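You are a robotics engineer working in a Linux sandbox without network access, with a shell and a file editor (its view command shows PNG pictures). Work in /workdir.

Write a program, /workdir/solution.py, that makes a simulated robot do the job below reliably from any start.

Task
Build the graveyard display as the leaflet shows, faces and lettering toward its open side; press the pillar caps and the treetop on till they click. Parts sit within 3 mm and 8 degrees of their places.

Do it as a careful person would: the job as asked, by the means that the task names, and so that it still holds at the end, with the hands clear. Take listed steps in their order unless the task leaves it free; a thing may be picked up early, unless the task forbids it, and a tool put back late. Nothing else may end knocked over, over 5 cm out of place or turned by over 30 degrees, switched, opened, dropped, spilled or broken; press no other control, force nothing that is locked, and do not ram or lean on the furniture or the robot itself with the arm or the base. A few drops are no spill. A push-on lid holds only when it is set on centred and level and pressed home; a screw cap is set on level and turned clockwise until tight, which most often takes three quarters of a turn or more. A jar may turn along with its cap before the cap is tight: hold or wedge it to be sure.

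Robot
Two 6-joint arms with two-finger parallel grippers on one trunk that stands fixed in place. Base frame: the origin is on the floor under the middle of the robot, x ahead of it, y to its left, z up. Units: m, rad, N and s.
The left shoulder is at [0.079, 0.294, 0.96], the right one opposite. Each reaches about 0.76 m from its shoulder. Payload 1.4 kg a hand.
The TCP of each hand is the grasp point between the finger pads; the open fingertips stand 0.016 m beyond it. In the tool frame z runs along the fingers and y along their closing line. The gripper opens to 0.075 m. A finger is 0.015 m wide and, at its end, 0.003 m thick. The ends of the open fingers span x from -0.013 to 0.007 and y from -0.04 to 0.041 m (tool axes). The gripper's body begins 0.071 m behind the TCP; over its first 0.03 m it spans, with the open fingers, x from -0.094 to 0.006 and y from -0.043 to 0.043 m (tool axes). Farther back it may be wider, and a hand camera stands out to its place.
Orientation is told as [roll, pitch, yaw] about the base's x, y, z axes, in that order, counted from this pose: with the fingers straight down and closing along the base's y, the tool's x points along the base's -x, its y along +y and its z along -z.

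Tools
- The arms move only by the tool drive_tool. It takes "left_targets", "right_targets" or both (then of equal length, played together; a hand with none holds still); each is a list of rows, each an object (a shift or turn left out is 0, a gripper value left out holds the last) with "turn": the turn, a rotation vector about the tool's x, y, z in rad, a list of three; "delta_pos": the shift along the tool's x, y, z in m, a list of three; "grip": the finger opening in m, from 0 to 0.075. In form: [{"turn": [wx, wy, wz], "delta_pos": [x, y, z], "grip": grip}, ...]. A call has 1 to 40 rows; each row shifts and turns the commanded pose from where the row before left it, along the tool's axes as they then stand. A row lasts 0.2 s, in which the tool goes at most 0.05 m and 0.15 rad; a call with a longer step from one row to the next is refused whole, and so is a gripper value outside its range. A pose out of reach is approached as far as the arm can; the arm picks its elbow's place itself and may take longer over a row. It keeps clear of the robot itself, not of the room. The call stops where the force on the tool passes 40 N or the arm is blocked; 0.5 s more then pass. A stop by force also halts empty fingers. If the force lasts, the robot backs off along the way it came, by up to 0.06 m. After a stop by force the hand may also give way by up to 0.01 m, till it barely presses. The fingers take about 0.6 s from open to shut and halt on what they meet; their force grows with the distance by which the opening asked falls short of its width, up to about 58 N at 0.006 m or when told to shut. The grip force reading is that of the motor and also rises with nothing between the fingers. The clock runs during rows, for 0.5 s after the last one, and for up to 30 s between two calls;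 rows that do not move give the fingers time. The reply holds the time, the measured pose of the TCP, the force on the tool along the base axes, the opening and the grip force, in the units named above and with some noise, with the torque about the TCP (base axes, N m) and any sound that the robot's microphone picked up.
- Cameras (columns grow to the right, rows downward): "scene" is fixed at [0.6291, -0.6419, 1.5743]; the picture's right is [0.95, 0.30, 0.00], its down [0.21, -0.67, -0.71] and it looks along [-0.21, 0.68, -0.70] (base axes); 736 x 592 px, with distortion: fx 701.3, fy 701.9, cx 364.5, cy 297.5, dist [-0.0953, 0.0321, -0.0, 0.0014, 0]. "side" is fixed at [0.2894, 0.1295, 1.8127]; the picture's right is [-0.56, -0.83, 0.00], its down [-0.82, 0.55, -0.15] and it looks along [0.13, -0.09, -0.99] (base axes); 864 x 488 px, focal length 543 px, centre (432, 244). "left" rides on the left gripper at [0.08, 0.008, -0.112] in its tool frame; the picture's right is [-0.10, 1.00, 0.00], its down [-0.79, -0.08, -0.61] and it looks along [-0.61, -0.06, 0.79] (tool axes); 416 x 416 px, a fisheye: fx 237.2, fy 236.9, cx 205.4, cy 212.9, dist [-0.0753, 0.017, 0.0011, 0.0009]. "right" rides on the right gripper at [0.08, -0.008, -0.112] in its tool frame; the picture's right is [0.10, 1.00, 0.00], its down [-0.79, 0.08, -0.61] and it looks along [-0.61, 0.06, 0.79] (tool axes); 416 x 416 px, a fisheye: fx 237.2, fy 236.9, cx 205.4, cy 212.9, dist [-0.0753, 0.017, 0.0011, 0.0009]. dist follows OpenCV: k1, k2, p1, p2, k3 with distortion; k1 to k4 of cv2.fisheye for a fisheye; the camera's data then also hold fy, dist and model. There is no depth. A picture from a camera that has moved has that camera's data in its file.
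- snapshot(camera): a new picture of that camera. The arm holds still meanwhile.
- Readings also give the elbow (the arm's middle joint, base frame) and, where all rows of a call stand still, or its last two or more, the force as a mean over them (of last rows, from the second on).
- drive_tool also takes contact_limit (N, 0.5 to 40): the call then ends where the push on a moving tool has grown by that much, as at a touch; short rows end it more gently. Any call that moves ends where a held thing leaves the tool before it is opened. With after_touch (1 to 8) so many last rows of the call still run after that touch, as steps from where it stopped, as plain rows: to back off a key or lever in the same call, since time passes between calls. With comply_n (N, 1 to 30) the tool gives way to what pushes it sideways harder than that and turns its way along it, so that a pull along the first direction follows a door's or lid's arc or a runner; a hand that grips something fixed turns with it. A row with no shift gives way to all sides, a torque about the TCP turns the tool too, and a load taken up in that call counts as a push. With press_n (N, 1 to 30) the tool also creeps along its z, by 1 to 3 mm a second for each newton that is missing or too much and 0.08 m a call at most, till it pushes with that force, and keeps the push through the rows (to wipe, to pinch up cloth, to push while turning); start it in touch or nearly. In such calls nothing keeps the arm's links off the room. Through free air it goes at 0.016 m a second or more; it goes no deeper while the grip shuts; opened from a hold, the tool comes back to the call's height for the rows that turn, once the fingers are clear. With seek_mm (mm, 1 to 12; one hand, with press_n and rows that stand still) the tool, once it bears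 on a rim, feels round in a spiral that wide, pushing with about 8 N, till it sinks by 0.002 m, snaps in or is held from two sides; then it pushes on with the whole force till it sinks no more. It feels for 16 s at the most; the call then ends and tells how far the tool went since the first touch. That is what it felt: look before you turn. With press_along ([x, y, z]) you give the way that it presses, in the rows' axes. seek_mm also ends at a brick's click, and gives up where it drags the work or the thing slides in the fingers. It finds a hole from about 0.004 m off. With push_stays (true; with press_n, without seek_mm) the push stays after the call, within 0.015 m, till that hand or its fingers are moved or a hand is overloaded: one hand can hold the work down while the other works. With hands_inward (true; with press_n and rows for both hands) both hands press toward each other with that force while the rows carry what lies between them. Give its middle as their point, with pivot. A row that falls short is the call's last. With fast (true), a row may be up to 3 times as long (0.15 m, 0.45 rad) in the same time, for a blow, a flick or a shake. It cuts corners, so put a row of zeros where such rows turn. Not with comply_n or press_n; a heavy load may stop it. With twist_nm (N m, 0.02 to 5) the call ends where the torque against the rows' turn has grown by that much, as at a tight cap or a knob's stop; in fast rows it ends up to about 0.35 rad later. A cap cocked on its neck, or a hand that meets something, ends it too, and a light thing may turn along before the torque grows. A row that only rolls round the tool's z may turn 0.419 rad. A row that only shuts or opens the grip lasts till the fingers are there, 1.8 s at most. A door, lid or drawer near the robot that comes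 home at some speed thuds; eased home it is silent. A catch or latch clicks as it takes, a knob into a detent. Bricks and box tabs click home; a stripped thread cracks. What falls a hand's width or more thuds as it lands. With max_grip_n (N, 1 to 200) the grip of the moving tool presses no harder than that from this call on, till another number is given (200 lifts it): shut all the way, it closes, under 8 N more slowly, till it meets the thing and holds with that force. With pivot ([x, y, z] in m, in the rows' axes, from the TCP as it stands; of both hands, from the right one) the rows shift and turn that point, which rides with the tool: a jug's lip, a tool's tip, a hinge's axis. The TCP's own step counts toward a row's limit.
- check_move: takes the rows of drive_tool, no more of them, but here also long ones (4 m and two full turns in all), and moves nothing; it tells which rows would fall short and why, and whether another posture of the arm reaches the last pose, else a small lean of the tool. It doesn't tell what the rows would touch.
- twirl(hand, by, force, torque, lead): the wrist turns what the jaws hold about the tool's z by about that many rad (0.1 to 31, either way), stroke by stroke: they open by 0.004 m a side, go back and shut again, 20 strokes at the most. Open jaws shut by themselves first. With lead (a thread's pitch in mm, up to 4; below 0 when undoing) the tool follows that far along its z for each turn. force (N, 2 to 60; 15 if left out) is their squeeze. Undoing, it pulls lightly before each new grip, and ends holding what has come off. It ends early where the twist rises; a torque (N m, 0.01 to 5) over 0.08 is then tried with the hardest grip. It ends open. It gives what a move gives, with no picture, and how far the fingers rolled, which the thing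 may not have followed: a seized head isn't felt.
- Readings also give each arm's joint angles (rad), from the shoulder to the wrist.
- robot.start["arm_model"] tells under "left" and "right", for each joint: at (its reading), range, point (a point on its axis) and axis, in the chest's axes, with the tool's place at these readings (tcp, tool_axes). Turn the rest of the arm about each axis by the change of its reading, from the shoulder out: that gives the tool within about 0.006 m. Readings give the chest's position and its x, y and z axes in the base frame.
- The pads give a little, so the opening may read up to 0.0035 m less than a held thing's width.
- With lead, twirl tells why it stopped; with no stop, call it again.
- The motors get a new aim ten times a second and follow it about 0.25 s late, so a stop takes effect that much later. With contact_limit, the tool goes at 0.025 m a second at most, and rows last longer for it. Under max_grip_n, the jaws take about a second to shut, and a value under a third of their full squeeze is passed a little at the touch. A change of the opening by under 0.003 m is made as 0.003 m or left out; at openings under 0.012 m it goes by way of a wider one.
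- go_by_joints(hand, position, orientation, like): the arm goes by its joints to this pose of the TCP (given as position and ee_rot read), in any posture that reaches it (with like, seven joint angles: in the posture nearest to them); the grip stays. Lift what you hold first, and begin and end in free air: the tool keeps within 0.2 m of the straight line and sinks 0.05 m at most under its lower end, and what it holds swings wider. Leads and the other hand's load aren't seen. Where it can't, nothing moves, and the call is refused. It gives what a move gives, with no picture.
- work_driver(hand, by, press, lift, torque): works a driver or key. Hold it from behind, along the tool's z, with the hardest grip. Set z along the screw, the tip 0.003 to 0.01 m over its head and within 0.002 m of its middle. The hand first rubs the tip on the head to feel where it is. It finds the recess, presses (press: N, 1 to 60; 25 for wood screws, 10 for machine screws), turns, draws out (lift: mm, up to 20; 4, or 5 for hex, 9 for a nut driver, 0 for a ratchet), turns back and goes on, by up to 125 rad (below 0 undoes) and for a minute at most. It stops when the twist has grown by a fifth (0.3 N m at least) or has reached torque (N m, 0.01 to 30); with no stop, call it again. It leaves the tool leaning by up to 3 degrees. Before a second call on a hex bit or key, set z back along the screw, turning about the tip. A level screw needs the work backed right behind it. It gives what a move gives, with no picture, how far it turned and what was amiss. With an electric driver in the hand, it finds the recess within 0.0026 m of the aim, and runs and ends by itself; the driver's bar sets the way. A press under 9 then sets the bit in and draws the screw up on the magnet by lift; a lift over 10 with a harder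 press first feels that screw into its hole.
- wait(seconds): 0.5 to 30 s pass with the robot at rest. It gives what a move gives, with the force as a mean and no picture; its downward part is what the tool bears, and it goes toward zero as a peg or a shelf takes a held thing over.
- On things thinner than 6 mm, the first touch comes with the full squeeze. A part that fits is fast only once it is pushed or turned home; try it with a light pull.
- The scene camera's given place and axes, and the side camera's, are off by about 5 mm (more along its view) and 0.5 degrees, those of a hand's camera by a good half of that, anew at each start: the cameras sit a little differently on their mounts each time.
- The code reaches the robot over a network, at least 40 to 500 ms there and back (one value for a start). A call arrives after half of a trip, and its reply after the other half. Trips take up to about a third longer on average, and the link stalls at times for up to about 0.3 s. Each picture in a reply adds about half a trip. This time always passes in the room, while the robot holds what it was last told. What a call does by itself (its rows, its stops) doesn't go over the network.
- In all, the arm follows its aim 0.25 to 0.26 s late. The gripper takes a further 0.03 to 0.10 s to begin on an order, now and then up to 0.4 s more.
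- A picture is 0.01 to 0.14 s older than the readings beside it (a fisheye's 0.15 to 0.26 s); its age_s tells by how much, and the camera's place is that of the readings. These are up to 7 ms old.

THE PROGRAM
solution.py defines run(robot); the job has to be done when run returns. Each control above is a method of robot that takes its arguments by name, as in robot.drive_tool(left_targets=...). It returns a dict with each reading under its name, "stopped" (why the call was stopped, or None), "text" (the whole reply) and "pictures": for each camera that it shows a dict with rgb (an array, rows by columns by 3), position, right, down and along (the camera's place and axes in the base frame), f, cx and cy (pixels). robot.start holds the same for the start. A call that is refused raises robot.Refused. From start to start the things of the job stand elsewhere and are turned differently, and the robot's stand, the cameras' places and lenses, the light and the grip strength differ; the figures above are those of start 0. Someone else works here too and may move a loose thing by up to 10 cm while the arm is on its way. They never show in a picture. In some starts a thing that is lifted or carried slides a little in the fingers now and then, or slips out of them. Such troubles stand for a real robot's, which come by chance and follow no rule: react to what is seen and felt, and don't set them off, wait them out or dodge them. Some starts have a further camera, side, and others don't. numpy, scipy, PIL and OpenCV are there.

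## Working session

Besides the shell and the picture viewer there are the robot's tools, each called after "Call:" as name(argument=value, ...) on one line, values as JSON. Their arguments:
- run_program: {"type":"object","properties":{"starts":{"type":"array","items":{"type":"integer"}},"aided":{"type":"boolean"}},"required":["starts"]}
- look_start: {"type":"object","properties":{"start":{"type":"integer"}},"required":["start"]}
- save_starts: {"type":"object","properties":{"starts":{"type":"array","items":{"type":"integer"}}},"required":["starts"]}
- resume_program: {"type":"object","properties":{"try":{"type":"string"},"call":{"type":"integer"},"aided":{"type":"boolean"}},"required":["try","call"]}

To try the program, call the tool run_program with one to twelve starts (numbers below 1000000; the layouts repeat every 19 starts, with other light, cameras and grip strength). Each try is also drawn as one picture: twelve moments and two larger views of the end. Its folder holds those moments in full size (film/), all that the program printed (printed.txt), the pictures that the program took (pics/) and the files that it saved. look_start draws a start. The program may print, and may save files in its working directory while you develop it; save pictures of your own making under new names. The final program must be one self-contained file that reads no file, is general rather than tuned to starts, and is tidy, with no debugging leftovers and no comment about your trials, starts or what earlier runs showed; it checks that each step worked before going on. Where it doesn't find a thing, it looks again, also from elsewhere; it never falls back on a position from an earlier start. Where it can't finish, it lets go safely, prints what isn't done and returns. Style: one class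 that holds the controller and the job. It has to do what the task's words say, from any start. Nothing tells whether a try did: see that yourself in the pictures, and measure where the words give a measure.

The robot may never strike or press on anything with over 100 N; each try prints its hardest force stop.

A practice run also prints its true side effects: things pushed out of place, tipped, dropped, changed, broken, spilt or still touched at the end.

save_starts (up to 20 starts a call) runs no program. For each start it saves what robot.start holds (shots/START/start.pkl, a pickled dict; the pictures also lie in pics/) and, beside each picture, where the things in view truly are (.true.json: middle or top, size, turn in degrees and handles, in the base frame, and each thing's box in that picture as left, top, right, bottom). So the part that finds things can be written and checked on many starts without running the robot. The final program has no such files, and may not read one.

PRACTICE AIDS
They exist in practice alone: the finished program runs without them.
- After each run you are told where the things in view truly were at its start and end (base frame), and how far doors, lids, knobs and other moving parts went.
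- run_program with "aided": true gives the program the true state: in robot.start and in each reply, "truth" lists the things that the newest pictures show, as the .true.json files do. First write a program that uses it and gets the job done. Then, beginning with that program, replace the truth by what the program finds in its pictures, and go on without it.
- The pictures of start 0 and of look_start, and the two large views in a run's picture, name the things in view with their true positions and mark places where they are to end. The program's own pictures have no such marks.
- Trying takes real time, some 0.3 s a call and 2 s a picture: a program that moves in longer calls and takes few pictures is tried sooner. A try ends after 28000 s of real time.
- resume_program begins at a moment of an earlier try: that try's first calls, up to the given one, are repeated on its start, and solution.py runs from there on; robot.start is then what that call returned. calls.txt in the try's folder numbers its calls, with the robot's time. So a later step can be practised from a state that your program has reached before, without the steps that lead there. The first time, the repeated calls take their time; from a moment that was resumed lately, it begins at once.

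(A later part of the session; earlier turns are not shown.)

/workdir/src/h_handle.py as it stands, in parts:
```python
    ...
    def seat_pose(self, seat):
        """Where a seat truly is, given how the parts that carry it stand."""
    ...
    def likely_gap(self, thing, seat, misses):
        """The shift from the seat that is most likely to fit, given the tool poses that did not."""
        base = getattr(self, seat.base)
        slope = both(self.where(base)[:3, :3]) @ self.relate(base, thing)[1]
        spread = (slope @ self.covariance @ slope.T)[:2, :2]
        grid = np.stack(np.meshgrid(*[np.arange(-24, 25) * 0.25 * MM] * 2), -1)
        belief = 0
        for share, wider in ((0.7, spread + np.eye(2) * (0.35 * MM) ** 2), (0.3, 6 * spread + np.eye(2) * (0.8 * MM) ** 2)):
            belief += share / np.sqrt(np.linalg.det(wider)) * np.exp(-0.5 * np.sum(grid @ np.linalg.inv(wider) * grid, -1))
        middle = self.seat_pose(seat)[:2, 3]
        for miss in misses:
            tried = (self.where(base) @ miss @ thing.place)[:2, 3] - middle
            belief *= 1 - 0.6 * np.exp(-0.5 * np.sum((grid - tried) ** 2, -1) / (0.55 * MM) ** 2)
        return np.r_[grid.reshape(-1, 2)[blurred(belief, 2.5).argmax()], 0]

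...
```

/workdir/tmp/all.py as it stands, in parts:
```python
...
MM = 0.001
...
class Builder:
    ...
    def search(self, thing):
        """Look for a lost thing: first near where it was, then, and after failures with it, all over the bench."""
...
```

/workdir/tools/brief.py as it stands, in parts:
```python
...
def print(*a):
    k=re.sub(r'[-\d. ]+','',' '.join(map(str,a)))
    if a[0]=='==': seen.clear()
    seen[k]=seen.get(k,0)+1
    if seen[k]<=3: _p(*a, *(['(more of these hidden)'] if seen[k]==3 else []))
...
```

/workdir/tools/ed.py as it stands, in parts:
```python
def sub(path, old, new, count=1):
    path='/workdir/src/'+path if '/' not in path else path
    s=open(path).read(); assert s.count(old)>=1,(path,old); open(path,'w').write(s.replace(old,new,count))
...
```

View /workdir/tmp/a.png

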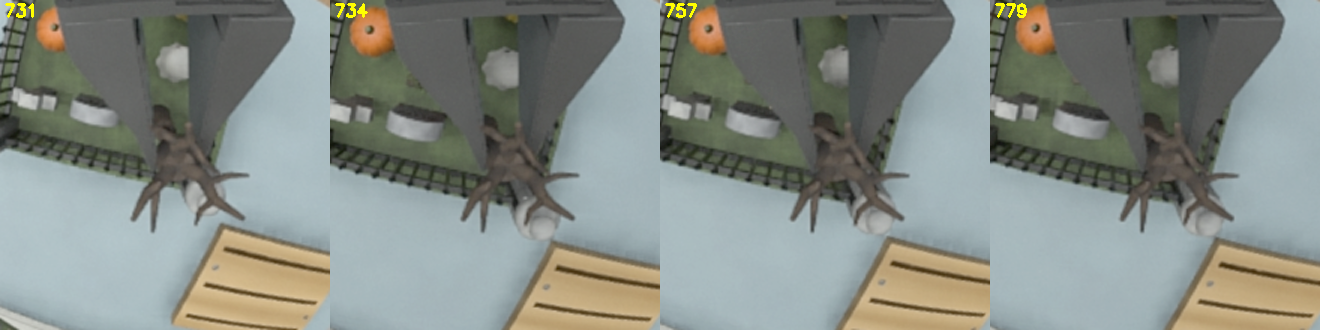

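```bash
cd /workdir && sed -n '757,1100p' runs/058_start214/printed.txt | grep -v "opinion\|PLACED.*True [0-9] [0-9]\|hover\|^$" | cut -c1-130 | grep -v "plinth q" | tail -75
```

```text
823   doll q0.65 s0.7 b1.00  held [-1.0 0.0 26.7]
826   doll q0.63 s0.6 b1.00  held [-0.8 0.0 26.8]
829   try [-0.6 -0.8 -6.7] aside [0.0 0.0] F 0.6
831   doll q0.62 s0.6 b1.00  held [-0.7 0.0 26.9]
831   down [-0.8 -0.7 -1.5] aside [0.0 0.0] F 3.12
834   doll q0.55 s1.0 b0.34 
834 PLACED doll [-0.0 -0.1 -0.0 0.6 0.2 0.6] True
834 PLAN t1635 cpu143 treetop [437.9 192.0] left cost 6.0 to treetop tilts 36 48 w17 z4 lean False
836   treetop q0.27 s0.8 b0.89 
838   landed [-0.9 -0.3 -0.5 0.0 0.4 0.2] [-1.7 0.8 1.1]
839   grip 15.8 of 17.0, 54.5 N
841   treetop q0.40 s0.8 b1.00  held [-2.4 -0.0 15.7]
843   treetop q0.23 s0.6 b1.00  held [-2.6 -0.0 15.3]
843   trunk q0.14 s0.9 b0.74 
846   treetop q0.20 s0.9 b1.00  held [-2.6 -0.1 15.3]
846   trunk q0.13 s0.9 b0.76 
849   try [1.5 -0.9 -1.9] aside [0.0 0.0] F 2.8
853   try [-0.0 -0.5 -1.8] aside [0.0 0.0] F 3.8
857   try [0.1 0.5 -1.3] aside [0.0 0.2] F 5.0
861   try [-0.5 -0.7 -1.8] aside [-0.2 0.2] F 4.9
865   try [0.1 -0.9 -1.7] aside [0.0 0.5] F 6.6
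869   treetop q0.21 s0.3 b1.00  held [-2.2 -0.1 14.5]
869   trunk q0.12 s0.7 b0.79 
872   try [1.4 -0.8 -1.4] aside [0.2 0.5] F 3.8
879   try [-0.2 -0.7 -2.2] aside [-0.2 0.5] F 3.9
883   try [0.6 -0.7 -2.2] aside [-0.5 0.8] F 4.3
887   try [-0.8 -0.3 -2.1] aside [-0.5 0.8] F 4.7
891   treetop q0.22 s0.7 b1.00  held [-2.2 -0.1 14.6]
891   trunk q0.10 s0.9 b0.76 
894   try [2.4 -0.9 -0.4] aside [0.8 0.8] F 3.0
898   try [-0.7 2.5 -1.6] aside [-0.2 1.2] F 5.0
905   try [0.0 -0.5 -1.9] aside [-0.2 1.0] F 5.1
909   try [0.5 0.1 -1.6] aside [0.0 1.2] F 4.8
910 TROUBLE the treetop does not go in
Setback: the treetop does not go in.
913   stand q0.16 s1.6 b0.63 
915   rack q0.24 s2.1 b0.64 
917   rack q0.18 s2.6 b0.45 
917   stand q0.10 s2.7 b0.55 
919   rack q0.20 s1.9 b0.41 
919   stand q0.11 s1.9 b0.47 
919 PLACED left fence [-0.5 -1.2 0.2 -1.7 1.4 0.8] False 4 4
919 PLACED back fence [-1.1 -1.0 -1.1 -2.8 -0.3 -0.6] False 3 3
919 PLACED back right pillar [0.5 0.4 -4.1 -1.3 4.7 -3.6] False 1 1
919 PLAN t1794 cpu160 aside treetop [435.4 36.4] left cost 2.8 to [437.9 191.4] tilts 40 36 w17 z3 lean False
921   treetop q0.51 s0.5 b1.00  held [-2.2 -0.1 14.6]
925   treetop q0.26 s0.4 b0.91 
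925 PLAN t1808 cpu162 treetop [437.6 192.4] left cost 6.6 to treetop tilts 35 48 w17 z6 lean False
927   treetop q0.25 s0.2 b0.90 
929   landed [-1.5 0.5 0.2 0.4 0.6 -0.1] [-1.6 0.6 0.8]
930   grip 16.0 of 17.0, 55.1 N
932   treetop q0.41 s0.7 b1.00  held [-5.0 -0.0 18.4]
934   treetop q0.25 s0.6 b1.00  held [-5.2 -0.0 18.3]
934   trunk q0.11 s0.8 b0.67 
937   treetop q0.21 s0.3 b1.00  held [-5.2 -0.1 18.4]
937   trunk q0.12 s1.1 b0.74 
940   try [0.5 -0.1 -4.9] aside [0.0 0.0] F 3.5
942   treetop q0.21 s1.1 b1.00  held [-5.3 -0.1 18.5]
942   down [0.2 0.1 5.0] aside [0.0 0.0] F 5.94
945   treetop q0.21 s1.2 b0.66 
945 PLACED treetop [-0.2 0.3 1.8 -0.0 -1.1 15.3] True
945   fork left 1.24
948   treetop q0.27 s1.6 b0.84 
950   landed [-0.2 -0.4 0.2 0.4 0.0 -0.1] [-1.6 0.6 0.0]
951   press 6 [-2.4 1.1 -1.9] [0.2 -0.0 5.1] None 0
952   press 10 [-3.3 1.6 -3.3] [-0.5 0.4 8.5] None 0
953   ! None ['heard: snap']
953   press 14 [-4.5 2.3 -5.7] [-1.5 0.7 13.0] None 1
956   treetop q0.30 s1.2 b0.78 
956 PLACED treetop [0.5 -1.1 -0.0 -0.4 -0.6 16.7] True
958   rack q0.20 s2.5 b0.56 
958   stand q0.11 s2.3 b0.56 
960   stand q0.13 s3.7 b0.67 
962   rack q0.19 s1.7 b0.72 
962   stand q0.14 s1.3 b0.46 
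```

```bash
cd /workdir && cat > tools/tries.py <<'E'
import sys,glob,re,collections
rows=[]
for pre in sys.argv[2:]:
  for f in sorted(glob.glob(f'/workdir/runs/{pre}*/printed.txt')):
    cur=None
    for l in open(f):
        m=re.search(r'PLAN t\d+ cpu\d+ (.*?) \[.*?\] (left|right) cost (\S+) to (.*) tilts (\S+) (\S+) w(\d+) z(\d+) lean (\w+)',l)
        if m: cur=dict(run=f.split('/')[-2],n=l.split()[0],name=m[1].split()[-1].split(':')[-1],arm=m[2],tilt=int(m[6]),w=int(m[7]),z=int(m[8]),lean=m[9],tries=0)
        elif cur and '  try ' in l: cur['tries']+=1
        elif cur and ('PLACED' in l or 'TROUBLE' in l):
            if cur['tries']: cur['ok']='PLACED' in l; rows.append(cur)
            cur=None
if sys.argv[1]=='all':
    by=collections.defaultdict(list)
    for r in rows: by[r['name']].append(r['tries'] if r['ok'] else 99)
    for k,v in by.items(): print(k,len(v),sorted(collections.Counter(v).items()))
else:
    for r in sorted([r for r in rows if r['name']==sys.argv[1]],key=lambda r:(r['tilt'],r['z'])): print(*r.values())
E
python tools/tries.py all 045 047 054 058; python tools/tries.py treetop 045 047 054 058
```

```text
pumpkin 80 [(1, 70), (2, 8), (3, 2)]
mound 42 [(1, 30), (2, 8), (4, 1), (11, 1), (99, 2)]
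cross 41 [(1, 26), (2, 9), (3, 1), (4, 1), (5, 2), (99, 2)]
headstone 42 [(1, 33), (2, 1), (3, 1), (4, 1), (5, 2), (99, 4)]
doll 40 [(1, 37), (2, 1), (3, 2)]
ghost 38 [(1, 34), (2, 4)]
trunk 35 [(1, 27), (2, 3), (3, 1), (4, 3), (5, 1)]
pillar 140 [(1, 114), (2, 20), (3, 4), (4, 1), (10, 1)]
fence 112 [(1, 96), (2, 5), (4, 1), (6, 1), (11, 1), (99, 8)]
cap 124 [(1, 116), (2, 4), (3, 2), (6, 1), (8, 1)]
treetop 33 [(1, 27), (2, 2), (3, 1), (99, 3)]
045_start100 636 treetop right 34 17 6 False 15 False
045_start98 528 treetop left 34 17 6 False 1 True
045_start101 729 treetop left 48 17 4 False 1 True
045_start112 640 treetop left 48 17 4 False 1 True
047_start99 679 treetop left 48 17 4 False 1 True
058_start211 588 treetop left 48 17 4 False 1 True
058_start214 721 treetop left 48 17 4 False 13 False
058_start214 834 treetop left 48 17 4 False 13 False
058_start215 1083 treetop left 48 17 4 False 1 True
045_start100 730 treetop left 48 17 6 False 1 True
054_start200 752 treetop left 48 17 6 False 2 True
054_start203 670 treetop left 48 17 6 False 1 True
058_start212 559 treetop left 48 17 6 False 1 True
058_start214 925 treetop left 48 17 6 False 1 True
045_start97 580 treetop left 51 17 4 False 1 True
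054_start205 624 treetop right 51 17 4 False 1 True
054_start206 558 treetop left 51 17 4 False 1 True
058_start213 726 treetop left 51 17 4 False 1 True
045_start103 584 treetop left 51 17 6 False 1 True
047_start105 613 treetop left 51 17 6 False 1 True
054_start201 625 treetop left 51 17 6 False 1 True
054_start202 542 treetop left 51 17 6 False 1 True
054_start207 762 treetop left 51 17 6 False 1 True
058_start219 688 treetop left 51 17 6 False 1 True
047_start104 655 treetop right 60 17 6 False 1 True
047_start113 549 treetop right 60 17 6 False 1 True
047_start127 531 treetop right 60 17 6 False 1 True
047_start142 683 treetop right 60 17 6 False 3 True
054_start208 864 treetop right 60 17 6 False 2 True
058_start217 597 treetop right 60 17 6 False 1 True
045_start106 583 treetop right 70 17 4 False 1 True
058_start210 498 treetop right 73 17 4 False 1 True
045_start96 499 treetop right 73 17 6 False 1 True
```

```bash
cd /workdir && PYTHONPATH=tools python - <<'E'
from ed import *
sub('src/h_handle.py','''        middle = self.seat_pose(seat)[:2, 3]
''','''        middle, ruled_out = self.seat_pose(seat)[:2, 3], (0.5 + 0.03 * len(misses)) * MM
''')
sub('src/h_handle.py','''/ (0.55 * MM) ** 2)''','''/ ruled_out ** 2)''')
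E
cat tmp/main.py; tools/mk.sh tmp/main.py; rm -rf tmp/src_064; cp -r src tmp/src_064
```

```text
def run(robot):
    import traceback
    s=begin(robot); s.pics=False
    try: s.build()
    except BaseException: print(traceback.format_exc(-3))
    s.say('END t',s.robot.t,'cpu %.0f'%time.process_time(),'real %.0f'%(time.time()-T0),'mem',resource.getrusage(0).ru_maxrss//1000)
    print('\n'*3000)
```

Call:
run_program(starts=[235,254,273,292,237,238,242,243,230,241])

```text
start 235: the program ran to its end; ended at 1777 s after 702 calls; force stops 0; side effects: none; picture: runs/064_start235/film.png
truly, at the start (base frame, m): display plinth middle [0.609, 0.001, 0.753], turned -40.0 degrees; stone pillar middle [0.35, 0.056, 0.772], turned 129.0 degrees; stone pillar middle [0.537, 0.31, 0.772], turned -75.0 degrees; stone pillar middle [0.496, -0.08, 0.772], turned -39.0 degrees; stone pillar middle [0.377, 0.105, 0.772], turned 14.0 degrees; fence panel middle [0.516, 0.17, 0.766], turned -45.0 degrees; fence panel middle [0.489, 0.143, 0.766], turned -45.0 degrees; fence panel middle [0.462, 0.116, 0.766], turned -45.0 degrees; headstone middle [0.564, 0.166, 0.767], turned 111.0 degrees; stone cross middle [0.771, -0.135, 0.773], turned -45.0 degrees; tree trunk middle [0.81, -0.173, 0.78], turned -45.0 degrees; moss mound middle [0.427, -0.088, 0.753], turned -79.0 degrees; orange model pumpkin middle [0.559, -0.238, 0.755], turned 52.0 degrees; yellow model pumpkin middle [0.621, -0.224, 0.752], turned 99.0 degrees; model ghost middle [0.448, 0.022, 0.76], turned 160.0 degrees; tiny doll middle [0.581, -0.19, 0.762], turned 87.0 degrees
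truly, at the end (base frame, m): display plinth middle [0.493, -0.09, 0.753], turned -40.0 degrees; stone pillar middle [0.35, 0.056, 0.772], turned 129.0 degrees; stone pillar middle [0.537, 0.31, 0.772], turned -75.0 degrees; stone pillar middle [0.286, 0.054, 0.772], turned 1.0 degrees; stone pillar middle [0.377, 0.105, 0.772], turned 14.0 degrees; fence panel middle [0.516, 0.17, 0.766], turned -45.0 degrees; fence panel middle [0.489, 0.143, 0.766], turned -45.0 degrees; fence panel middle [0.462, 0.116, 0.766], turned -45.0 degrees; headstone middle [0.52, -0.064, 0.771], turned -41.0 degrees; stone cross middle [0.549, -0.088, 0.773], turned -40.0 degrees; tree trunk middle [0.816, -0.2, 0.759], turned -8.0 degrees; moss mound middle [0.498, -0.089, 0.757], turned 140.0 degrees; orange model pumpkin middle [0.52, -0.122, 0.771], turned -95.0 degrees; yellow model pumpkin middle [0.439, -0.099, 0.768], turned 143.0 degrees; model ghost middle [0.462, -0.067, 0.776], turned -43.0 degrees; tiny doll middle [0.465, -0.131, 0.778], turned -37.0 degrees

start 254: the program ran to its end; ended at 1868 s after 877 calls; force stops 0; side effects: none; picture: runs/064_start254/film.png
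truly, at the start (base frame, m): display plinth middle [0.609, 0.001, 0.753], turned -40.0 degrees; stone pillar middle [0.35, 0.056, 0.772], turned 129.0 degrees; stone pillar middle [0.537, 0.31, 0.772], turned -75.0 degrees; stone pillar middle [0.496, -0.08, 0.772], turned -39.0 degrees; stone pillar middle [0.377, 0.105, 0.772], turned 14.0 degrees; fence panel middle [0.516, 0.17, 0.766], turned -45.0 degrees; fence panel middle [0.489, 0.143, 0.766], turned -45.0 degrees; fence panel middle [0.462, 0.116, 0.766], turned -45.0 degrees; headstone middle [0.564, 0.166, 0.767], turned 111.0 degrees; stone cross middle [0.771, -0.135, 0.773], turned -45.0 degrees; tree trunk middle [0.81, -0.173, 0.78], turned -45.0 degrees; moss mound middle [0.427, -0.088, 0.753], turned -79.0 degrees; orange model pumpkin middle [0.559, -0.238, 0.755], turned 52.0 degrees; yellow model pumpkin middle [0.621, -0.224, 0.752], turned 99.0 degrees; model ghost middle [0.448, 0.022, 0.76], turned 160.0 degrees; tiny doll middle [0.581, -0.19, 0.762], turned 87.0 degrees
truly, at the end (base frame, m): display plinth middle [0.494, -0.092, 0.753], turned -41.0 degrees; stone pillar middle [0.59, -0.086, 0.776], turned 49.0 degrees; stone pillar middle [0.5, -0.188, 0.776], turned -131.0 degrees; stone pillar middle [0.487, 0.004, 0.776], turned 49.0 degrees; stone pillar middle [0.398, -0.099, 0.776], turned 49.0 degrees; fence panel middle [0.546, -0.136, 0.778], turned -132.0 degrees; fence panel middle [0.443, -0.048, 0.778], turned -131.0 degrees; fence panel middle [0.539, -0.042, 0.778], turned -41.0 degrees; headstone middle [0.522, -0.067, 0.771], turned -41.0 degrees; stone cross middle [0.551, -0.091, 0.773], turned -41.0 degrees; tree trunk middle [0.49, -0.041, 0.779],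 turned 13.0 degrees; moss mound middle [0.499, -0.092, 0.757], turned 139.0 degrees; orange model pumpkin middle [0.521, -0.124, 0.771], turned -92.0 degrees; yellow model pumpkin middle [0.439, -0.1, 0.768], turned 134.0 degrees; model ghost middle [0.464, -0.069, 0.776], turned -10.0 degrees; tiny doll middle [0.466, -0.132, 0.778], turned -39.0 degrees

start 273: the program ran to its end; ended at 2127 s after 895 calls; force stops 0; side effects: none; picture: runs/064_start273/film.png
truly, at the start (base frame, m): display plinth middle [0.609, 0.001, 0.753], turned -40.0 degrees; stone pillar middle [0.35, 0.056, 0.772], turned 129.0 degrees; stone pillar middle [0.537, 0.31, 0.772], turned -75.0 degrees; stone pillar middle [0.496, -0.08, 0.772], turned -39.0 degrees; stone pillar middle [0.377, 0.105, 0.772], turned 14.0 degrees; fence panel middle [0.516, 0.17, 0.766], turned -45.0 degrees; fence panel middle [0.489, 0.143, 0.766], turned -45.0 degrees; fence panel middle [0.462, 0.116, 0.766], turned -45.0 degrees; headstone middle [0.564, 0.166, 0.767], turned 111.0 degrees; stone cross middle [0.771, -0.135, 0.773], turned -45.0 degrees; tree trunk middle [0.81, -0.173, 0.78], turned -45.0 degrees; moss mound middle [0.427, -0.088, 0.753], turned -79.0 degrees; orange model pumpkin middle [0.559, -0.238, 0.755], turned 52.0 degrees; yellow model pumpkin middle [0.621, -0.224, 0.752], turned 99.0 degrees; model ghost middle [0.448, 0.022, 0.76], turned 160.0 degrees; tiny doll middle [0.581, -0.19, 0.762], turned 87.0 degrees
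truly, at the end (base frame, m): display plinth middle [0.485, -0.083, 0.753], turned -42.0 degrees; stone pillar middle [0.581, -0.077, 0.776], turned 138.0 degrees; stone pillar middle [0.491, -0.179, 0.776], turned -132.0 degrees; stone pillar middle [0.479, 0.013, 0.776], turned 49.0 degrees; stone pillar middle [0.389, -0.089, 0.776], turned 48.0 degrees; fence panel middle [0.536, -0.128, 0.778], turned -131.0 degrees; fence panel middle [0.435, -0.038, 0.778], turned -131.0 degrees; fence panel middle [0.53, -0.032, 0.778], turned -41.0 degrees; headstone middle [0.514, -0.057, 0.771], turned -41.0 degrees; stone cross middle [0.542, -0.082, 0.773], turned -42.0 degrees; tree trunk middle [0.482, -0.032, 0.779], turned -52.0 degrees; moss mound middle [0.491, -0.082, 0.757], turned 138.0 degrees; orange model pumpkin middle [0.512, -0.115, 0.771], turned -95.0 degrees; yellow model pumpkin middle [0.431, -0.091, 0.768], turned 138.0 degrees; model ghost middle [0.455, -0.059, 0.776], turned -43.0 degrees; tiny doll middle [0.457, -0.123, 0.778], turned -39.0 degrees

start 292: the program ran to its end; ended at 2074 s after 935 calls; force stops 0; side effects: none; picture: runs/064_start292/film.png
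truly, at the start (base frame, m): display plinth middle [0.609, 0.001, 0.753], turned -40.0 degrees; stone pillar middle [0.35, 0.056, 0.772], turned 129.0 degrees; stone pillar middle [0.537, 0.31, 0.772], turned -75.0 degrees; stone pillar middle [0.496, -0.08, 0.772], turned -39.0 degrees; stone pillar middle [0.377, 0.105, 0.772], turned 14.0 degrees; fence panel middle [0.516, 0.17, 0.766], turned -45.0 degrees; fence panel middle [0.489, 0.143, 0.766], turned -45.0 degrees; fence panel middle [0.462, 0.116, 0.766], turned -45.0 degrees; headstone middle [0.564, 0.166, 0.767], turned 111.0 degrees; stone cross middle [0.771, -0.135, 0.773], turned -45.0 degrees; tree trunk middle [0.81, -0.173, 0.78], turned -45.0 degrees; moss mound middle [0.427, -0.088, 0.753], turned -79.0 degrees; orange model pumpkin middle [0.559, -0.238, 0.755], turned 52.0 degrees; yellow model pumpkin middle [0.621, -0.224, 0.752], turned 99.0 degrees; model ghost middle [0.448, 0.022, 0.76], turned 160.0 degrees; tiny doll middle [0.581, -0.19, 0.762], turned 87.0 degrees
truly, at the end (base frame, m): display plinth middle [0.492, -0.08, 0.753], turned -41.0 degrees; stone pillar middle [0.395, -0.089, 0.777], turned 139.0 degrees; stone pillar middle [0.499, -0.176, 0.776], turned -131.0 degrees; stone pillar middle [0.486, 0.017, 0.777], turned 49.0 degrees; stone pillar middle [0.588, -0.073, 0.777], turned -41.0 degrees; fence panel middle [0.544, -0.124, 0.778], turned -131.0 degrees; fence panel middle [0.439, -0.039, 0.785], turned -131.0 degrees; fence panel middle [0.538, -0.028, 0.778], turned -41.0 degrees; headstone middle [0.52, -0.054, 0.771], turned -41.0 degrees; stone cross middle [0.549, -0.079, 0.773], turned -41.0 degrees; tree trunk middle [0.488, -0.029, 0.779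], turned -22.0 degrees; moss mound middle [0.498, -0.08, 0.757], turned 140.0 degrees; orange model pumpkin middle [0.519, -0.112, 0.771], turned -89.0 degrees; yellow model pumpkin middle [0.438, -0.089, 0.768], turned 139.0 degrees; model ghost middle [0.462, -0.056, 0.776], turned -37.0 degrees; tiny doll middle [0.465, -0.121, 0.778], turned -37.0 degrees

start 237: the program ran to its end; ended at 2206 s after 961 calls; force stops 0; side effects: yard treetop on the floor; picture: runs/064_start237/film.png
truly, at the start (base frame, m): display plinth middle [0.615, 0.004, 0.753], turned -85.0 degrees; stone pillar middle [0.442, 0.208, 0.772], turned 154.0 degrees; stone pillar middle [0.534, 0.183, 0.772], turned 24.0 degrees; stone pillar middle [0.804, 0.235, 0.772], turned 28.0 degrees; stone pillar middle [0.491, 0.225, 0.772], turned -103.0 degrees; fence panel middle [0.685, 0.205, 0.766], turned -90.0 degrees; fence panel middle [0.647, 0.205, 0.766], turned -90.0 degrees; fence panel middle [0.609, 0.205, 0.766], turned -90.0 degrees; headstone middle [0.492, 0.065, 0.767], turned -175.0 degrees; stone cross middle [0.65, -0.191, 0.773], turned -90.0 degrees; tree trunk middle [0.65, -0.245, 0.78], turned -90.0 degrees; moss mound middle [0.531, -0.196, 0.753], turned -41.0 degrees; orange model pumpkin middle [0.438, -0.261, 0.755], turned -95.0 degrees; yellow model pumpkin middle [0.439, -0.032, 0.752], turned -13.0 degrees; model ghost middle [0.493, -0.012, 0.76], turned 170.0 degrees; tiny doll middle [0.569, -0.251, 0.762], turned -30.0 degrees
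truly, at the end (base frame, m): display plinth middle [0.485, 0.007, 0.753], turned -82.0 degrees; stone pillar middle [0.543, 0.083, 0.776], turned -172.0 degrees; stone pillar middle [0.408, 0.065, 0.776], turned -82.0 degrees; stone pillar middle [0.426, -0.07, 0.776], turned 8.0 degrees; stone pillar middle [0.561, -0.051, 0.776], turned -82.0 degrees; fence panel middle [0.495, -0.06, 0.778], turned 8.0 degrees; fence panel middle [0.476, 0.074, 0.778], turned 8.0 degrees; fence panel middle [0.552, 0.016, 0.778], turned -82.0 degrees; headstone middle [0.523, 0.007, 0.771], turned -82.0 degrees; stone cross middle [0.528, -0.03, 0.773], turned -82.0 degrees; tree trunk middle [0.515, 0.047, 0.779], turned -56.0 degrees; moss mound middle [0.49, 0.003, 0.757], turned 98.0 degrees; orange model pumpkin middle [0.484, -0.035, 0.771], turned -91.0 degrees; yellow model pumpkin middle [0.438, 0.036, 0.768], turned -6.0 degrees; model ghost middle [0.477, 0.044, 0.776], turned -83.0 degrees; tiny doll middle [0.438, -0.005, 0.778], turned -83.0 degrees

start 238: the program ran to its end; ended at 2735 s after 1197 calls; force stops 1, the hardest at 40 N; side effects: none; picture: runs/064_start238/film.png
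truly, at the start (base frame, m): display plinth middle [0.645, 0.046, 0.753], turned -95.0 degrees; stone pillar middle [0.464, 0.19, 0.772], turned 2.0 degrees; stone pillar middle [0.523, 0.325, 0.772], turned 10.0 degrees; stone pillar middle [0.55, 0.267, 0.772], turned 120.0 degrees; stone pillar middle [0.525, 0.167, 0.772], turned -103.0 degrees; fence panel middle [0.685, 0.255, 0.766], turned -90.0 degrees; fence panel middle [0.647, 0.255, 0.766], turned -90.0 degrees; fence panel middle [0.609, 0.255, 0.766], turned -90.0 degrees; headstone middle [0.413, 0.189, 0.767], turned -87.0 degrees; stone cross middle [0.65, -0.141, 0.773], turned -90.0 degrees; tree trunk middle [0.65, -0.195, 0.78], turned -90.0 degrees; moss mound middle [0.472, 0.119, 0.753], turned 68.0 degrees; orange model pumpkin middle [0.528, -0.189, 0.755], turned -29.0 degrees; yellow model pumpkin middle [0.529, -0.086, 0.752], turned -163.0 degrees; model ghost middle [0.528, -0.136, 0.76], turned 107.0 degrees; tiny doll middle [0.71, -0.094, 0.762], turned -59.0 degrees
truly, at the end (base frame, m): display plinth middle [0.486, 0.052, 0.753], turned -92.0 degrees; stone pillar middle [0.557, 0.118, 0.776], turned -2.0 degrees; stone pillar middle [0.552, -0.018, 0.776], turned -2.0 degrees; stone pillar middle [0.416, -0.014, 0.776], turned 88.0 degrees; stone pillar middle [0.42, 0.122, 0.776], turned 88.0 degrees; fence panel middle [0.489, 0.12, 0.778], turned -2.0 degrees; fence panel middle [0.484, -0.016, 0.778], turned -2.0 degrees; fence panel middle [0.554, 0.051, 0.778], turned -92.0 degrees; headstone middle [0.524, 0.047, 0.771], turned -92.0 degrees; stone cross middle [0.523, 0.009, 0.773], turned -92.0 degrees; tree trunk middle [0.524, 0.087, 0.779], turned -104.0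 degrees; moss mound middle [0.49, 0.048, 0.757], turned 88.0 degrees; orange model pumpkin middle [0.479, 0.011, 0.771], turned 16.0 degrees; yellow model pumpkin middle [0.446, 0.09, 0.768], turned -129.0 degrees; model ghost middle [0.486, 0.091, 0.776], turned -93.0 degrees; tiny doll middle [0.438, 0.048, 0.778], turned -91.0 degrees

start 242: the program ran to its end; ended at 1577 s after 666 calls; force stops 0; side effects: none; picture: runs/064_start242/film.png
truly, at the start (base frame, m): display plinth middle [0.628, 0.05, 0.753], turned -85.0 degrees; stone pillar middle [0.47, 0.09, 0.772], turned -4.0 degrees; stone pillar middle [0.518, 0.202, 0.772], turned 145.0 degrees; stone pillar middle [0.473, 0.355, 0.772], turned -124.0 degrees; stone pillar middle [0.475, -0.022, 0.772], turned -178.0 degrees; fence panel middle [0.685, 0.255, 0.766], turned -90.0 degrees; fence panel middle [0.647, 0.255, 0.766], turned -90.0 degrees; fence panel middle [0.609, 0.255, 0.766], turned -90.0 degrees; headstone middle [0.491, -0.072, 0.767], turned -62.0 degrees; stone cross middle [0.65, -0.141, 0.773], turned -90.0 degrees; tree trunk middle [0.65, -0.195, 0.78], turned -90.0 degrees; moss mound middle [0.44, -0.18, 0.753], turned -103.0 degrees; orange model pumpkin middle [0.589, -0.103, 0.755], turned 155.0 degrees; yellow model pumpkin middle [0.431, -0.014, 0.752], turned -44.0 degrees; model ghost middle [0.506, 0.252, 0.76], turned 99.0 degrees; tiny doll middle [0.445, -0.126, 0.762], turned -110.0 degrees
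truly, at the end (base frame, m): display plinth middle [0.482, 0.087, 0.753], turned -86.0 degrees; stone pillar middle [0.546, 0.159, 0.776], turned 4.0 degrees; stone pillar middle [0.41, 0.15, 0.776], turned 94.0 degrees; stone pillar middle [0.555, 0.024, 0.776], turned -86.0 degrees; stone pillar middle [0.419, 0.015, 0.776], turned -176.0 degrees; fence panel middle [0.487, 0.019, 0.778], turned 4.0 degrees; fence panel middle [0.478, 0.154, 0.778], turned 4.0 degrees; fence panel middle [0.55, 0.091, 0.778], turned -86.0 degrees; headstone middle [0.52, 0.085, 0.771], turned -86.0 degrees; stone cross middle [0.523, 0.048, 0.773], turned -86.0 degrees; tree trunk middle [0.516, 0.125, 0.779], turned -62.0 degrees; moss mound middle [0.486, 0.083, 0.757], turned -86.0 degrees; orange model pumpkin middle [0.479, 0.045, 0.771], turned 176.0 degrees; yellow model pumpkin middle [0.438, 0.121, 0.768], turned -38.0 degrees; model ghost middle [0.478, 0.124, 0.776], turned -88.0 degrees; tiny doll middle [0.434, 0.078, 0.778], turned -86.0 degrees

start 243: the program ran to its end; ended at 1680 s after 814 calls; force stops 0; side effects: none; picture: runs/064_start243/film.png
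truly, at the start (base frame, m): display plinth middle [0.605, -0.022, 0.753], turned 82.0 degrees; stone pillar middle [0.531, 0.159, 0.772], turned 28.0 degrees; stone pillar middle [0.485, 0.028, 0.772], turned -173.0 degrees; stone pillar middle [0.484, 0.118, 0.772], turned -16.0 degrees; stone pillar middle [0.458, 0.188, 0.772], turned -152.0 degrees; fence panel middle [0.685, 0.155, 0.766], turned -90.0 degrees; fence panel middle [0.647, 0.155, 0.766], turned -90.0 degrees; fence panel middle [0.609, 0.155, 0.766], turned -90.0 degrees; headstone middle [0.443, -0.177, 0.767], turned 121.0 degrees; stone cross middle [0.65, -0.241, 0.773], turned -90.0 degrees; tree trunk middle [0.65, -0.295, 0.78], turned -90.0 degrees; moss mound middle [0.554, -0.244, 0.753], turned 33.0 degrees; orange model pumpkin middle [0.461, -0.039, 0.755], turned -43.0 degrees; yellow model pumpkin middle [0.694, -0.209, 0.752], turned 82.0 degrees; model ghost middle [0.448, -0.104, 0.76], turned -173.0 degrees; tiny doll middle [0.46, -0.274, 0.762], turned -44.0 degrees
truly, at the end (base frame, m): display plinth middle [0.495, 0.007, 0.753], turned 83.0 degrees; stone pillar middle [0.555, -0.068, 0.776], turned 83.0 degrees; stone pillar middle [0.571, 0.066, 0.776], turned 83.0 degrees; stone pillar middle [0.436, 0.083, 0.776], turned -7.0 degrees; stone pillar middle [0.42, -0.052, 0.776], turned 173.0 degrees; fence panel middle [0.503, 0.074, 0.778], turned -7.0 degrees; fence panel middle [0.487, -0.061, 0.778], turned -7.0 degrees; fence panel middle [0.428, 0.015, 0.778], turned -97.0 degrees; headstone middle [0.458, 0.015, 0.771], turned 83.0 degrees; stone cross middle [0.462, 0.053, 0.773], turned -97.0 degrees; tree trunk middle [0.455, -0.025, 0.779], turned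 -21.0 degrees; moss mound middle [0.492, 0.012, 0.757], turned 84.0 degrees; orange model pumpkin middle [0.506, 0.048, 0.771], turned 1.0 degrees; yellow model pumpkin middle [0.533, -0.033, 0.768], turned 76.0 degrees; model ghost middle [0.493, -0.031, 0.776], turned 79.0 degrees; tiny doll middle [0.545, 0.008, 0.778], turned 83.0 degrees

start 230: the program ran to its end; ended at 1285 s after 620 calls; force stops 0; side effects: none; picture: runs/064_start230/film.png
truly, at the start (base frame, m): display plinth middle [0.498, 0.115, 0.753], turned -92.0 degrees; stone pillar middle [0.278, 0.394, 0.772], turned 77.0 degrees; stone pillar middle [0.293, 0.256, 0.772], turned 135.0 degrees; stone pillar middle [0.368, 0.201, 0.772], turned -70.0 degrees; stone pillar middle [0.356, 0.293, 0.772], turned 171.0 degrees; fence panel middle [0.535, 0.305, 0.766], turned -90.0 degrees; fence panel middle [0.497, 0.305, 0.766], turned -90.0 degrees; fence panel middle [0.459, 0.305, 0.766], turned -90.0 degrees; headstone middle [0.546, -0.015, 0.745], turned -30.0 degrees; stone cross middle [0.5, -0.091, 0.773], turned -90.0 degrees; tree trunk middle [0.5, -0.145, 0.78], turned -90.0 degrees; moss mound middle [0.307, 0.011, 0.753], turned -82.0 degrees; orange model pumpkin middle [0.304, 0.173, 0.755], turned -43.0 degrees; yellow model pumpkin middle [0.308, 0.062, 0.752], turned -43.0 degrees; model ghost middle [0.361, 0.032, 0.76], turned 139.0 degrees; tiny doll middle [0.287, -0.097, 0.762], turned 135.0 degrees
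truly, at the end (base frame, m): display plinth middle [0.498, 0.115, 0.753], turned -92.0 degrees; stone pillar middle [0.432, 0.185, 0.776], turned -92.0 degrees; stone pillar middle [0.428, 0.049, 0.776], turned 88.0 degrees; stone pillar middle [0.569, 0.18, 0.776], turned -2.0 degrees; stone pillar middle [0.564, 0.044, 0.776], turned 88.0 degrees; fence panel middle [0.496, 0.047, 0.778], turned 178.0 degrees; fence panel middle [0.567, 0.112, 0.778], turned -92.0 degrees; fence panel middle [0.501, 0.182, 0.778], turned -2.0 degrees; headstone middle [0.536, 0.109, 0.771], turned -91.0 degrees; stone cross middle [0.535, 0.072, 0.773], turned -92.0 degrees; tree trunk middle [0.536, 0.15, 0.779], turned -69.0 degrees; moss mound middle [0.502, 0.111, 0.757], turned -92.0 degrees; orange model pumpkin middle [0.491, 0.073, 0.771], turned -76.0 degrees; yellow model pumpkin middle [0.457, 0.152, 0.768], turned -62.0 degrees; model ghost middle [0.497, 0.153, 0.776], turned -93.0 degrees; tiny doll middle [0.449, 0.11, 0.778], turned -91.0 degrees

start 241: the program ran to its end; ended at 1370 s after 604 calls; force stops 0; side effects: none; picture: runs/064_start241/film.png
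truly, at the start (base frame, m): display plinth middle [0.376, 0.064, 0.753], turned -86.0 degrees; stone pillar middle [0.293, 0.188, 0.772], turned -106.0 degrees; stone pillar middle [0.313, 0.292, 0.772], turned 161.0 degrees; stone pillar middle [0.544, 0.345, 0.772], turned -51.0 degrees; stone pillar middle [0.59, 0.304, 0.772], turned 29.0 degrees; fence panel middle [0.485, 0.255, 0.766], turned -90.0 degrees; fence panel middle [0.447, 0.255, 0.766], turned -90.0 degrees; fence panel middle [0.409, 0.255, 0.766], turned -90.0 degrees; headstone middle [0.375, -0.125, 0.767], turned 29.0 degrees; stone cross middle [0.45, -0.141, 0.773], turned -90.0 degrees; tree trunk middle [0.45, -0.195, 0.78], turned -90.0 degrees; moss mound middle [0.235, 0.027, 0.753], turned -140.0 degrees; orange model pumpkin middle [0.294, -0.089, 0.755], turned -107.0 degrees; yellow model pumpkin middle [0.509, -0.147, 0.752], turned 106.0 degrees; model ghost middle [0.363, -0.236, 0.76], turned -176.0 degrees; tiny doll middle [0.354, -0.168, 0.762], turned -3.0 degrees
truly, at the end (base frame, m): display plinth middle [0.376, 0.064, 0.753], turned -86.0 degrees; stone pillar middle [0.448, 0.001, 0.776], turned 4.0 degrees; stone pillar middle [0.439, 0.136, 0.776], turned 94.0 degrees; stone pillar middle [0.303, 0.127, 0.776], turned -176.0 degrees; stone pillar middle [0.312, -0.009, 0.776], turned 4.0 degrees; fence panel middle [0.38, -0.004, 0.778], turned 4.0 degrees; fence panel middle [0.371, 0.131, 0.778], turned 4.0 degrees; fence panel middle [0.444, 0.068, 0.778], turned -86.0 degrees; headstone middle [0.414, 0.062, 0.771], turned -85.0 degrees; stone cross middle [0.417, 0.025, 0.773], turned -86.0 degrees; tree trunk middle [0.409, 0.103, 0.779], turned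 -52.0 degrees; moss mound middle [0.379, 0.061, 0.757], turned -86.0 degrees; orange model pumpkin middle [0.373, 0.023, 0.771], turned 112.0 degrees; yellow model pumpkin middle [0.331, 0.097, 0.768], turned -43.0 degrees; model ghost middle [0.371, 0.102, 0.776], turned -85.0 degrees; tiny doll middle [0.327, 0.054, 0.778], turned -85.0 degrees
```

```bash
cd /workdir; python tools/brief.py 064 0 | cut -c1-260
```

```text
== 064_start230
548 PLAN t1114 treetop [568.9 -136.4] right cost 9.3 to [393.0 -43.1] tilts 24 24 w17 z6 lean False
   554 TROUBLE the fingers do not get to the treetop 
   The graveyard display is built. 
   620 END t 1284.7 cpu 130 real 1470 mem 245 plans 24
== 064_start235
162 PLAN t384 cross [773.6 -140.6] right cost 7.0 to cross tilts 69 66 w12 z53 lean False
   233 TROUBLE the cross does not go in 
240 PLAN t518 cross [395.7 13.2] right cost 1.0 to cross tilts 30 30 w28 z42 lean False
   318 TROUBLE the cross does not go in 
430 PLAN t903 trunk [812.6 -176.3] right cost 13.8 to trunk tilts 76 76 w6 z64 lean True
   439 ! stopped in row 2 (right hand): the held thing left the tool; the commanded pose is now the measured one ['stopped in row 2 (right hand): the hel 
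   440 TROUBLE the trunk has slipped out of the fingers 
   446 TROUBLE no way to move the trunk 
   452 TROUBLE no way to move the trunk 
   452 TROUBLE no way to move the trunk  (more of these hidden)
   Not done: trunk, back left pillar, back right pillar, front left pillar, front right pillar, back fence, left fence, right fence, back left cap, back  
   702 END t 1776.4 cpu 165 real 1602 mem 248 plans 17
== 064_start237
293 PLAN t644 trunk [649.0 -251.5] right cost 1.4 to trunk tilts 40 40 w14 z54 lean False
   371 TROUBLE the trunk does not go in 
777 PLAN t1579 treetop [468.7 -128.7] right cost 9.4 to treetop tilts 28 60 w17 z6 lean False
   818 ! None ['heard: thud'] 
   3 820 PLACED treetop [0.5 -0.2 3.0 0.0 0.0 15.3] False
   848 TROUBLE no way to move the treetop 
   849 TROUBLE no way to move the treetop 
   866 TROUBLE no way to move the treetop  (more of these hidden)
   959 TROUBLE no treetop is to be found 
   960 TROUBLE no treetop is to be found 
   960 TROUBLE no treetop is to be found  (more of these hidden)
   Not done: treetop. 
   961 END t 2206.3 cpu 272 real 2207 mem 246 plans 31
== 064_start238
160 PLAN t379 cross [641.4 -155.1] right cost 1.4 to cross tilts 30 30 w28 z42 lean False
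   168 TROUBLE the fingers did not get the cross 
176 PLAN t416 cross [643.5 -156.2] right cost 1.0 to cross tilts 40 38 w29 z40 lean False
   247 TROUBLE the cross does not go in 
254 PLAN t545 cross [556.6 -205.6] right cost 7.1 to cross tilts 54 20 w12 z53 lean False (more of these hidden)
   256 TROUBLE there is no room for the hand 
   259 GAP cap [434.6 -121.2 740.0] -232/296 
257 PLAN t552 cross [580.9 -185.7] right cost 50.5 to [560.6 -205.3] tilts 15 50 w28 z42 lean True
   259 TROUBLE there is no room for the hand 
   260 ! stopped in row 3 (right hand): the force on the tool passed its limit at 40 N (the readings are from after the stop); the commanded pose is now  
445 PLAN t962 trunk [640.3 -208.9] right cost 1.4 to trunk tilts 40 40 w14 z54 lean False
   450 TROUBLE the fingers do not get to the trunk 
613 PLAN t1292 left fence [647.4 243.5] left cost 3.9 to left fence tilts 21 10 w4 z39 lean True
   629 ! stopped in row 5 (left hand): the held thing left the tool; the commanded pose is now the measured one ['stopped in row 5 (left hand): the held  
   633 TROUBLE the fence has slipped out of the fingers 
642 PLAN t1357 left fence [685.5 242.5] left cost 7.7 to left fence tilts 32 20 w4 z39 lean True
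   659 TROUBLE the fence has slipped out of the fingers 
685 PLAN t1444 left fence [703.8 239.9] left cost 0.8 to left fence tilts 32 16 w4 z41 lean False
   706 TROUBLE there is no room for the hand  (more of these hidden)
715 PLAN t1516 right fence [655.5 246.1] left cost 4.6 to right fence tilts 35 30 w4 z39 lean True
   717 TROUBLE the fence is not where it was 
728 PLAN t1549 right fence [654.8 245.5] left cost 5.1 to right fence tilts 27 20 w4 z39 lean True
   730 TROUBLE the fence is not where it was 
   744 TROUBLE the fence is not where it was  (more of these hidden)
776 PLAN t1694 right fence [654.0 244.2] left cost 5.9 to right fence tilts 37 30 w4 z39 lean True (more of these hidden)
892 PLAN t2049 right fence [540.9 246.7] left cost 17.9 to [648.6 286.8] tilts 30 30 w44 z22 lean False
   898 TROUBLE the fingers do not get to the fence 
900 PLAN t2071 right fence [541.4 247.8] left cost 21.5 to [648.6 286.8] tilts 39 40 w44 z22 lean False
   908 TROUBLE the fingers do not get to the fence 
929 PLAN t2146 right fence [540.0 246.7] left cost 18.8 to [648.6 286.7] tilts 40 40 w44 z22 lean False (more of these hidden)
   941 ! stopped in row 7 (left hand): the held thing left the tool; the commanded pose is now the measured one ['stopped in row 7 (left hand): the held  
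   942 TROUBLE the fence has slipped out of the fingers  (more of these hidden)
   The graveyard display is built. 
   1197 END t 2735.4 cpu 234 real 2423 mem 248 plans 45
== 064_start241
92 PLAN t226 mound [289.6 -91.5] left cost 2.4 to mound tilts 0 0 w24 z19 lean False
   95 TROUBLE the mound is not where it was 
104 PLAN t270 mound [249.6 -155.0] right cost 3.7 to mound tilts 10 10 w24 z20 lean True
   115 TROUBLE there is no room for the hand 
   The graveyard display is built. 
   604 END t 1370.0 cpu 155 real 1569 mem 245 plans 27
== 064_start242
   The graveyard display is built. 
   666 END t 1577.0 cpu 124 real 1673 mem 247 plans 24
== 064_start243
   90 GAP pillar [501.2 -191.7 741.7] -236/266 
184 PLAN t401 headstone [444.2 -170.0] right cost 1.0 to headstone tilts 20 20 w10 z42 lean False
   194 ! stopped in row 5 (right hand): the held thing left the tool; the commanded pose is now the measured one ['stopped in row 5 (right hand): the hel 
   195 TROUBLE the headstone has slipped out of the fingers 
236 PLAN t521 headstone [467.2 -200.3] right cost 7.7 to [443.3 -185.8] tilts 51 40 w30 z34 lean False
   238 TROUBLE there is no room for the hand 
465 PLAN t968 front right pillar [515.7 143.1] left cost 1.2 to front right pillar tilts 29 30 w18 z37 lean False
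   468 TROUBLE the pillar is not where it was 
574 PLAN t1183 right fence [681.9 166.6] left cost 7.1 to right fence tilts 45 40 w4 z39 lean True
   594 ! stopped in row 5 (left hand): the arm was blocked; the commanded pose is now the measured one ['stopped in row 5 (left hand): the arm was blocke 
   596 ! stopped in row 5 (left hand): the arm was blocked; the commanded pose is now the measured one ['stopped in row 5 (left hand): the arm was blocke 
762 PLAN t1555 treetop [575.2 -300.9] right cost 4.7 to treetop tilts 36 48 w17 z4 lean False
   768 TROUBLE the fingers do not get to the treetop 
   The graveyard display is built. 
   814 END t 1680.4 cpu 144 real 1746 mem 247 plans 35
== 064_start254
151 PLAN t351 cross [774.9 -136.0] right cost 9.8 to cross tilts 69 68 w12 z53 lean True
   162 ! stopped in row 5 (right hand): the arm was blocked; the commanded pose is now the measured one ['stopped in row 5 (right hand): the arm was bloc 
   163 ! stopped in row 5 (right hand): the arm was blocked; the commanded pose is now the measured one ['stopped in row 5 (right hand): the arm was bloc 
   164 ! stopped in row 5 (right hand): the arm was blocked; the commanded pose is now the measured one ['stopped in row 5 (right hand): the arm was bloc  (more of these hidden)
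171 PLAN t393 cross [783.9 -136.8] right cost 7.2 to cross tilts 70 65 w12 z54 lean False
   242 TROUBLE the cross does not go in 
243 PLAN t510 aside cross [550.9 -92.7] right cost 4.1 to [615.1 -271.2] tilts 64 64 w12 z54 lean False
   249 TROUBLE the cross is not where it was 
269 PLAN t574 cross [380.8 43.6] right cost 14.7 to cross tilts 20 70 w12 z53 lean False
   280 TROUBLE the fingers do not get to the cross 
282 PLAN t601 cross [381.3 44.1] right cost 14.4 to cross tilts 20 70 w12 z53 lean False (more of these hidden)
   284 TROUBLE there is no room for the hand 
   521 GAP cap [334.2 96.9 740.0] -837/937 
   1 676 PLACED slot 1 [-160.9 174.1 0.0 0.0 0.0 -3.8] False
   The graveyard display is built. 
   877 END t 1867.5 cpu 179 real 1928 mem 248 plans 36
== 064_start273
165 PLAN t411 cross [782.6 -137.0] right cost 7.0 to cross tilts 70 64 w12 z53 lean False
   236 TROUBLE the cross does not go in 
243 PLAN t558 cross [603.9 -173.1] right cost 8.6 to cross tilts 43 30 w8 z51 lean False
   245 TROUBLE the cross is not where it was 
547 PLAN t1294 front right pillar [540.3 311.1] left cost 2.3 to front right pillar tilts 40 40 w18 z49 lean False
   555 TROUBLE no clear route 
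   The graveyard display is built. 
   895 END t 2126.5 cpu 175 real 2118 mem 247 plans 38
== 064_start292
158 PLAN t363 cross [775.2 -137.7] right cost 9.8 to cross tilts 69 68 w12 z54 lean True
   169 ! stopped in row 5 (right hand): the arm was blocked; the commanded pose is now the measured one ['stopped in row 5 (right hand): the arm was bloc 
   170 ! stopped in row 5 (right hand): the arm was blocked; the commanded pose is now the measured one ['stopped in row 5 (right hand): the arm was bloc 
174 PLAN t398 cross [784.1 -138.6] right cost 6.8 to cross tilts 70 64 w12 z53 lean False
   244 TROUBLE the cross does not go in 
245 PLAN t522 aside cross [544.7 -82.4] right cost 3.8 to [601.2 -257.4] tilts 61 62 w12 z53 lean False
   251 TROUBLE the cross is not where it was 
   9 344 PLACED cross [0.0 0.0 0.0 0.0 0.0 -0.1] False
443 PLAN t978 trunk [813.6 -175.6] right cost 14.0 to trunk tilts 76 76 w6 z64 lean True
   455 TROUBLE there is no room for the hand 
569 PLAN t1244 front right pillar [541.6 310.7] left cost 2.5 to front right pillar tilts 40 40 w18 z37 lean False
   577 TROUBLE no clear route 
614 PLAN t1343 left fence [492.6 142.5] right cost 5.7 to left fence tilts 25 10 w4 z39 lean True
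   628 ! stopped in row 5 (right hand): the arm was blocked; the commanded pose is now the measured one ['stopped in row 5 (right hand): the arm was bloc  (more of these hidden)
653 PLAN t1430 right fence [519.7 169.3] left cost 6.2 to slot 1 tilts 10 10 w4 z39 lean False
   659 TROUBLE the fingers do not get to the fence 
660 PLAN t1450 right fence [527.0 168.0] left cost 6.4 to slot 1 tilts 10 10 w4 z39 lean False
   665 TROUBLE the fingers do not get to the fence 
   1 934 PLACED left fence [1.8 -1.7 4.9 -2.2 0.5 -0.6] False 4 4
   1 934 PLACED back fence [0.8 -0.1 0.1 -1.3 0.0 -1.9] False 2 2
   The graveyard display is built. 
   935 END t 2073.5 cpu 186 real 2151 mem 255 plans 39
```

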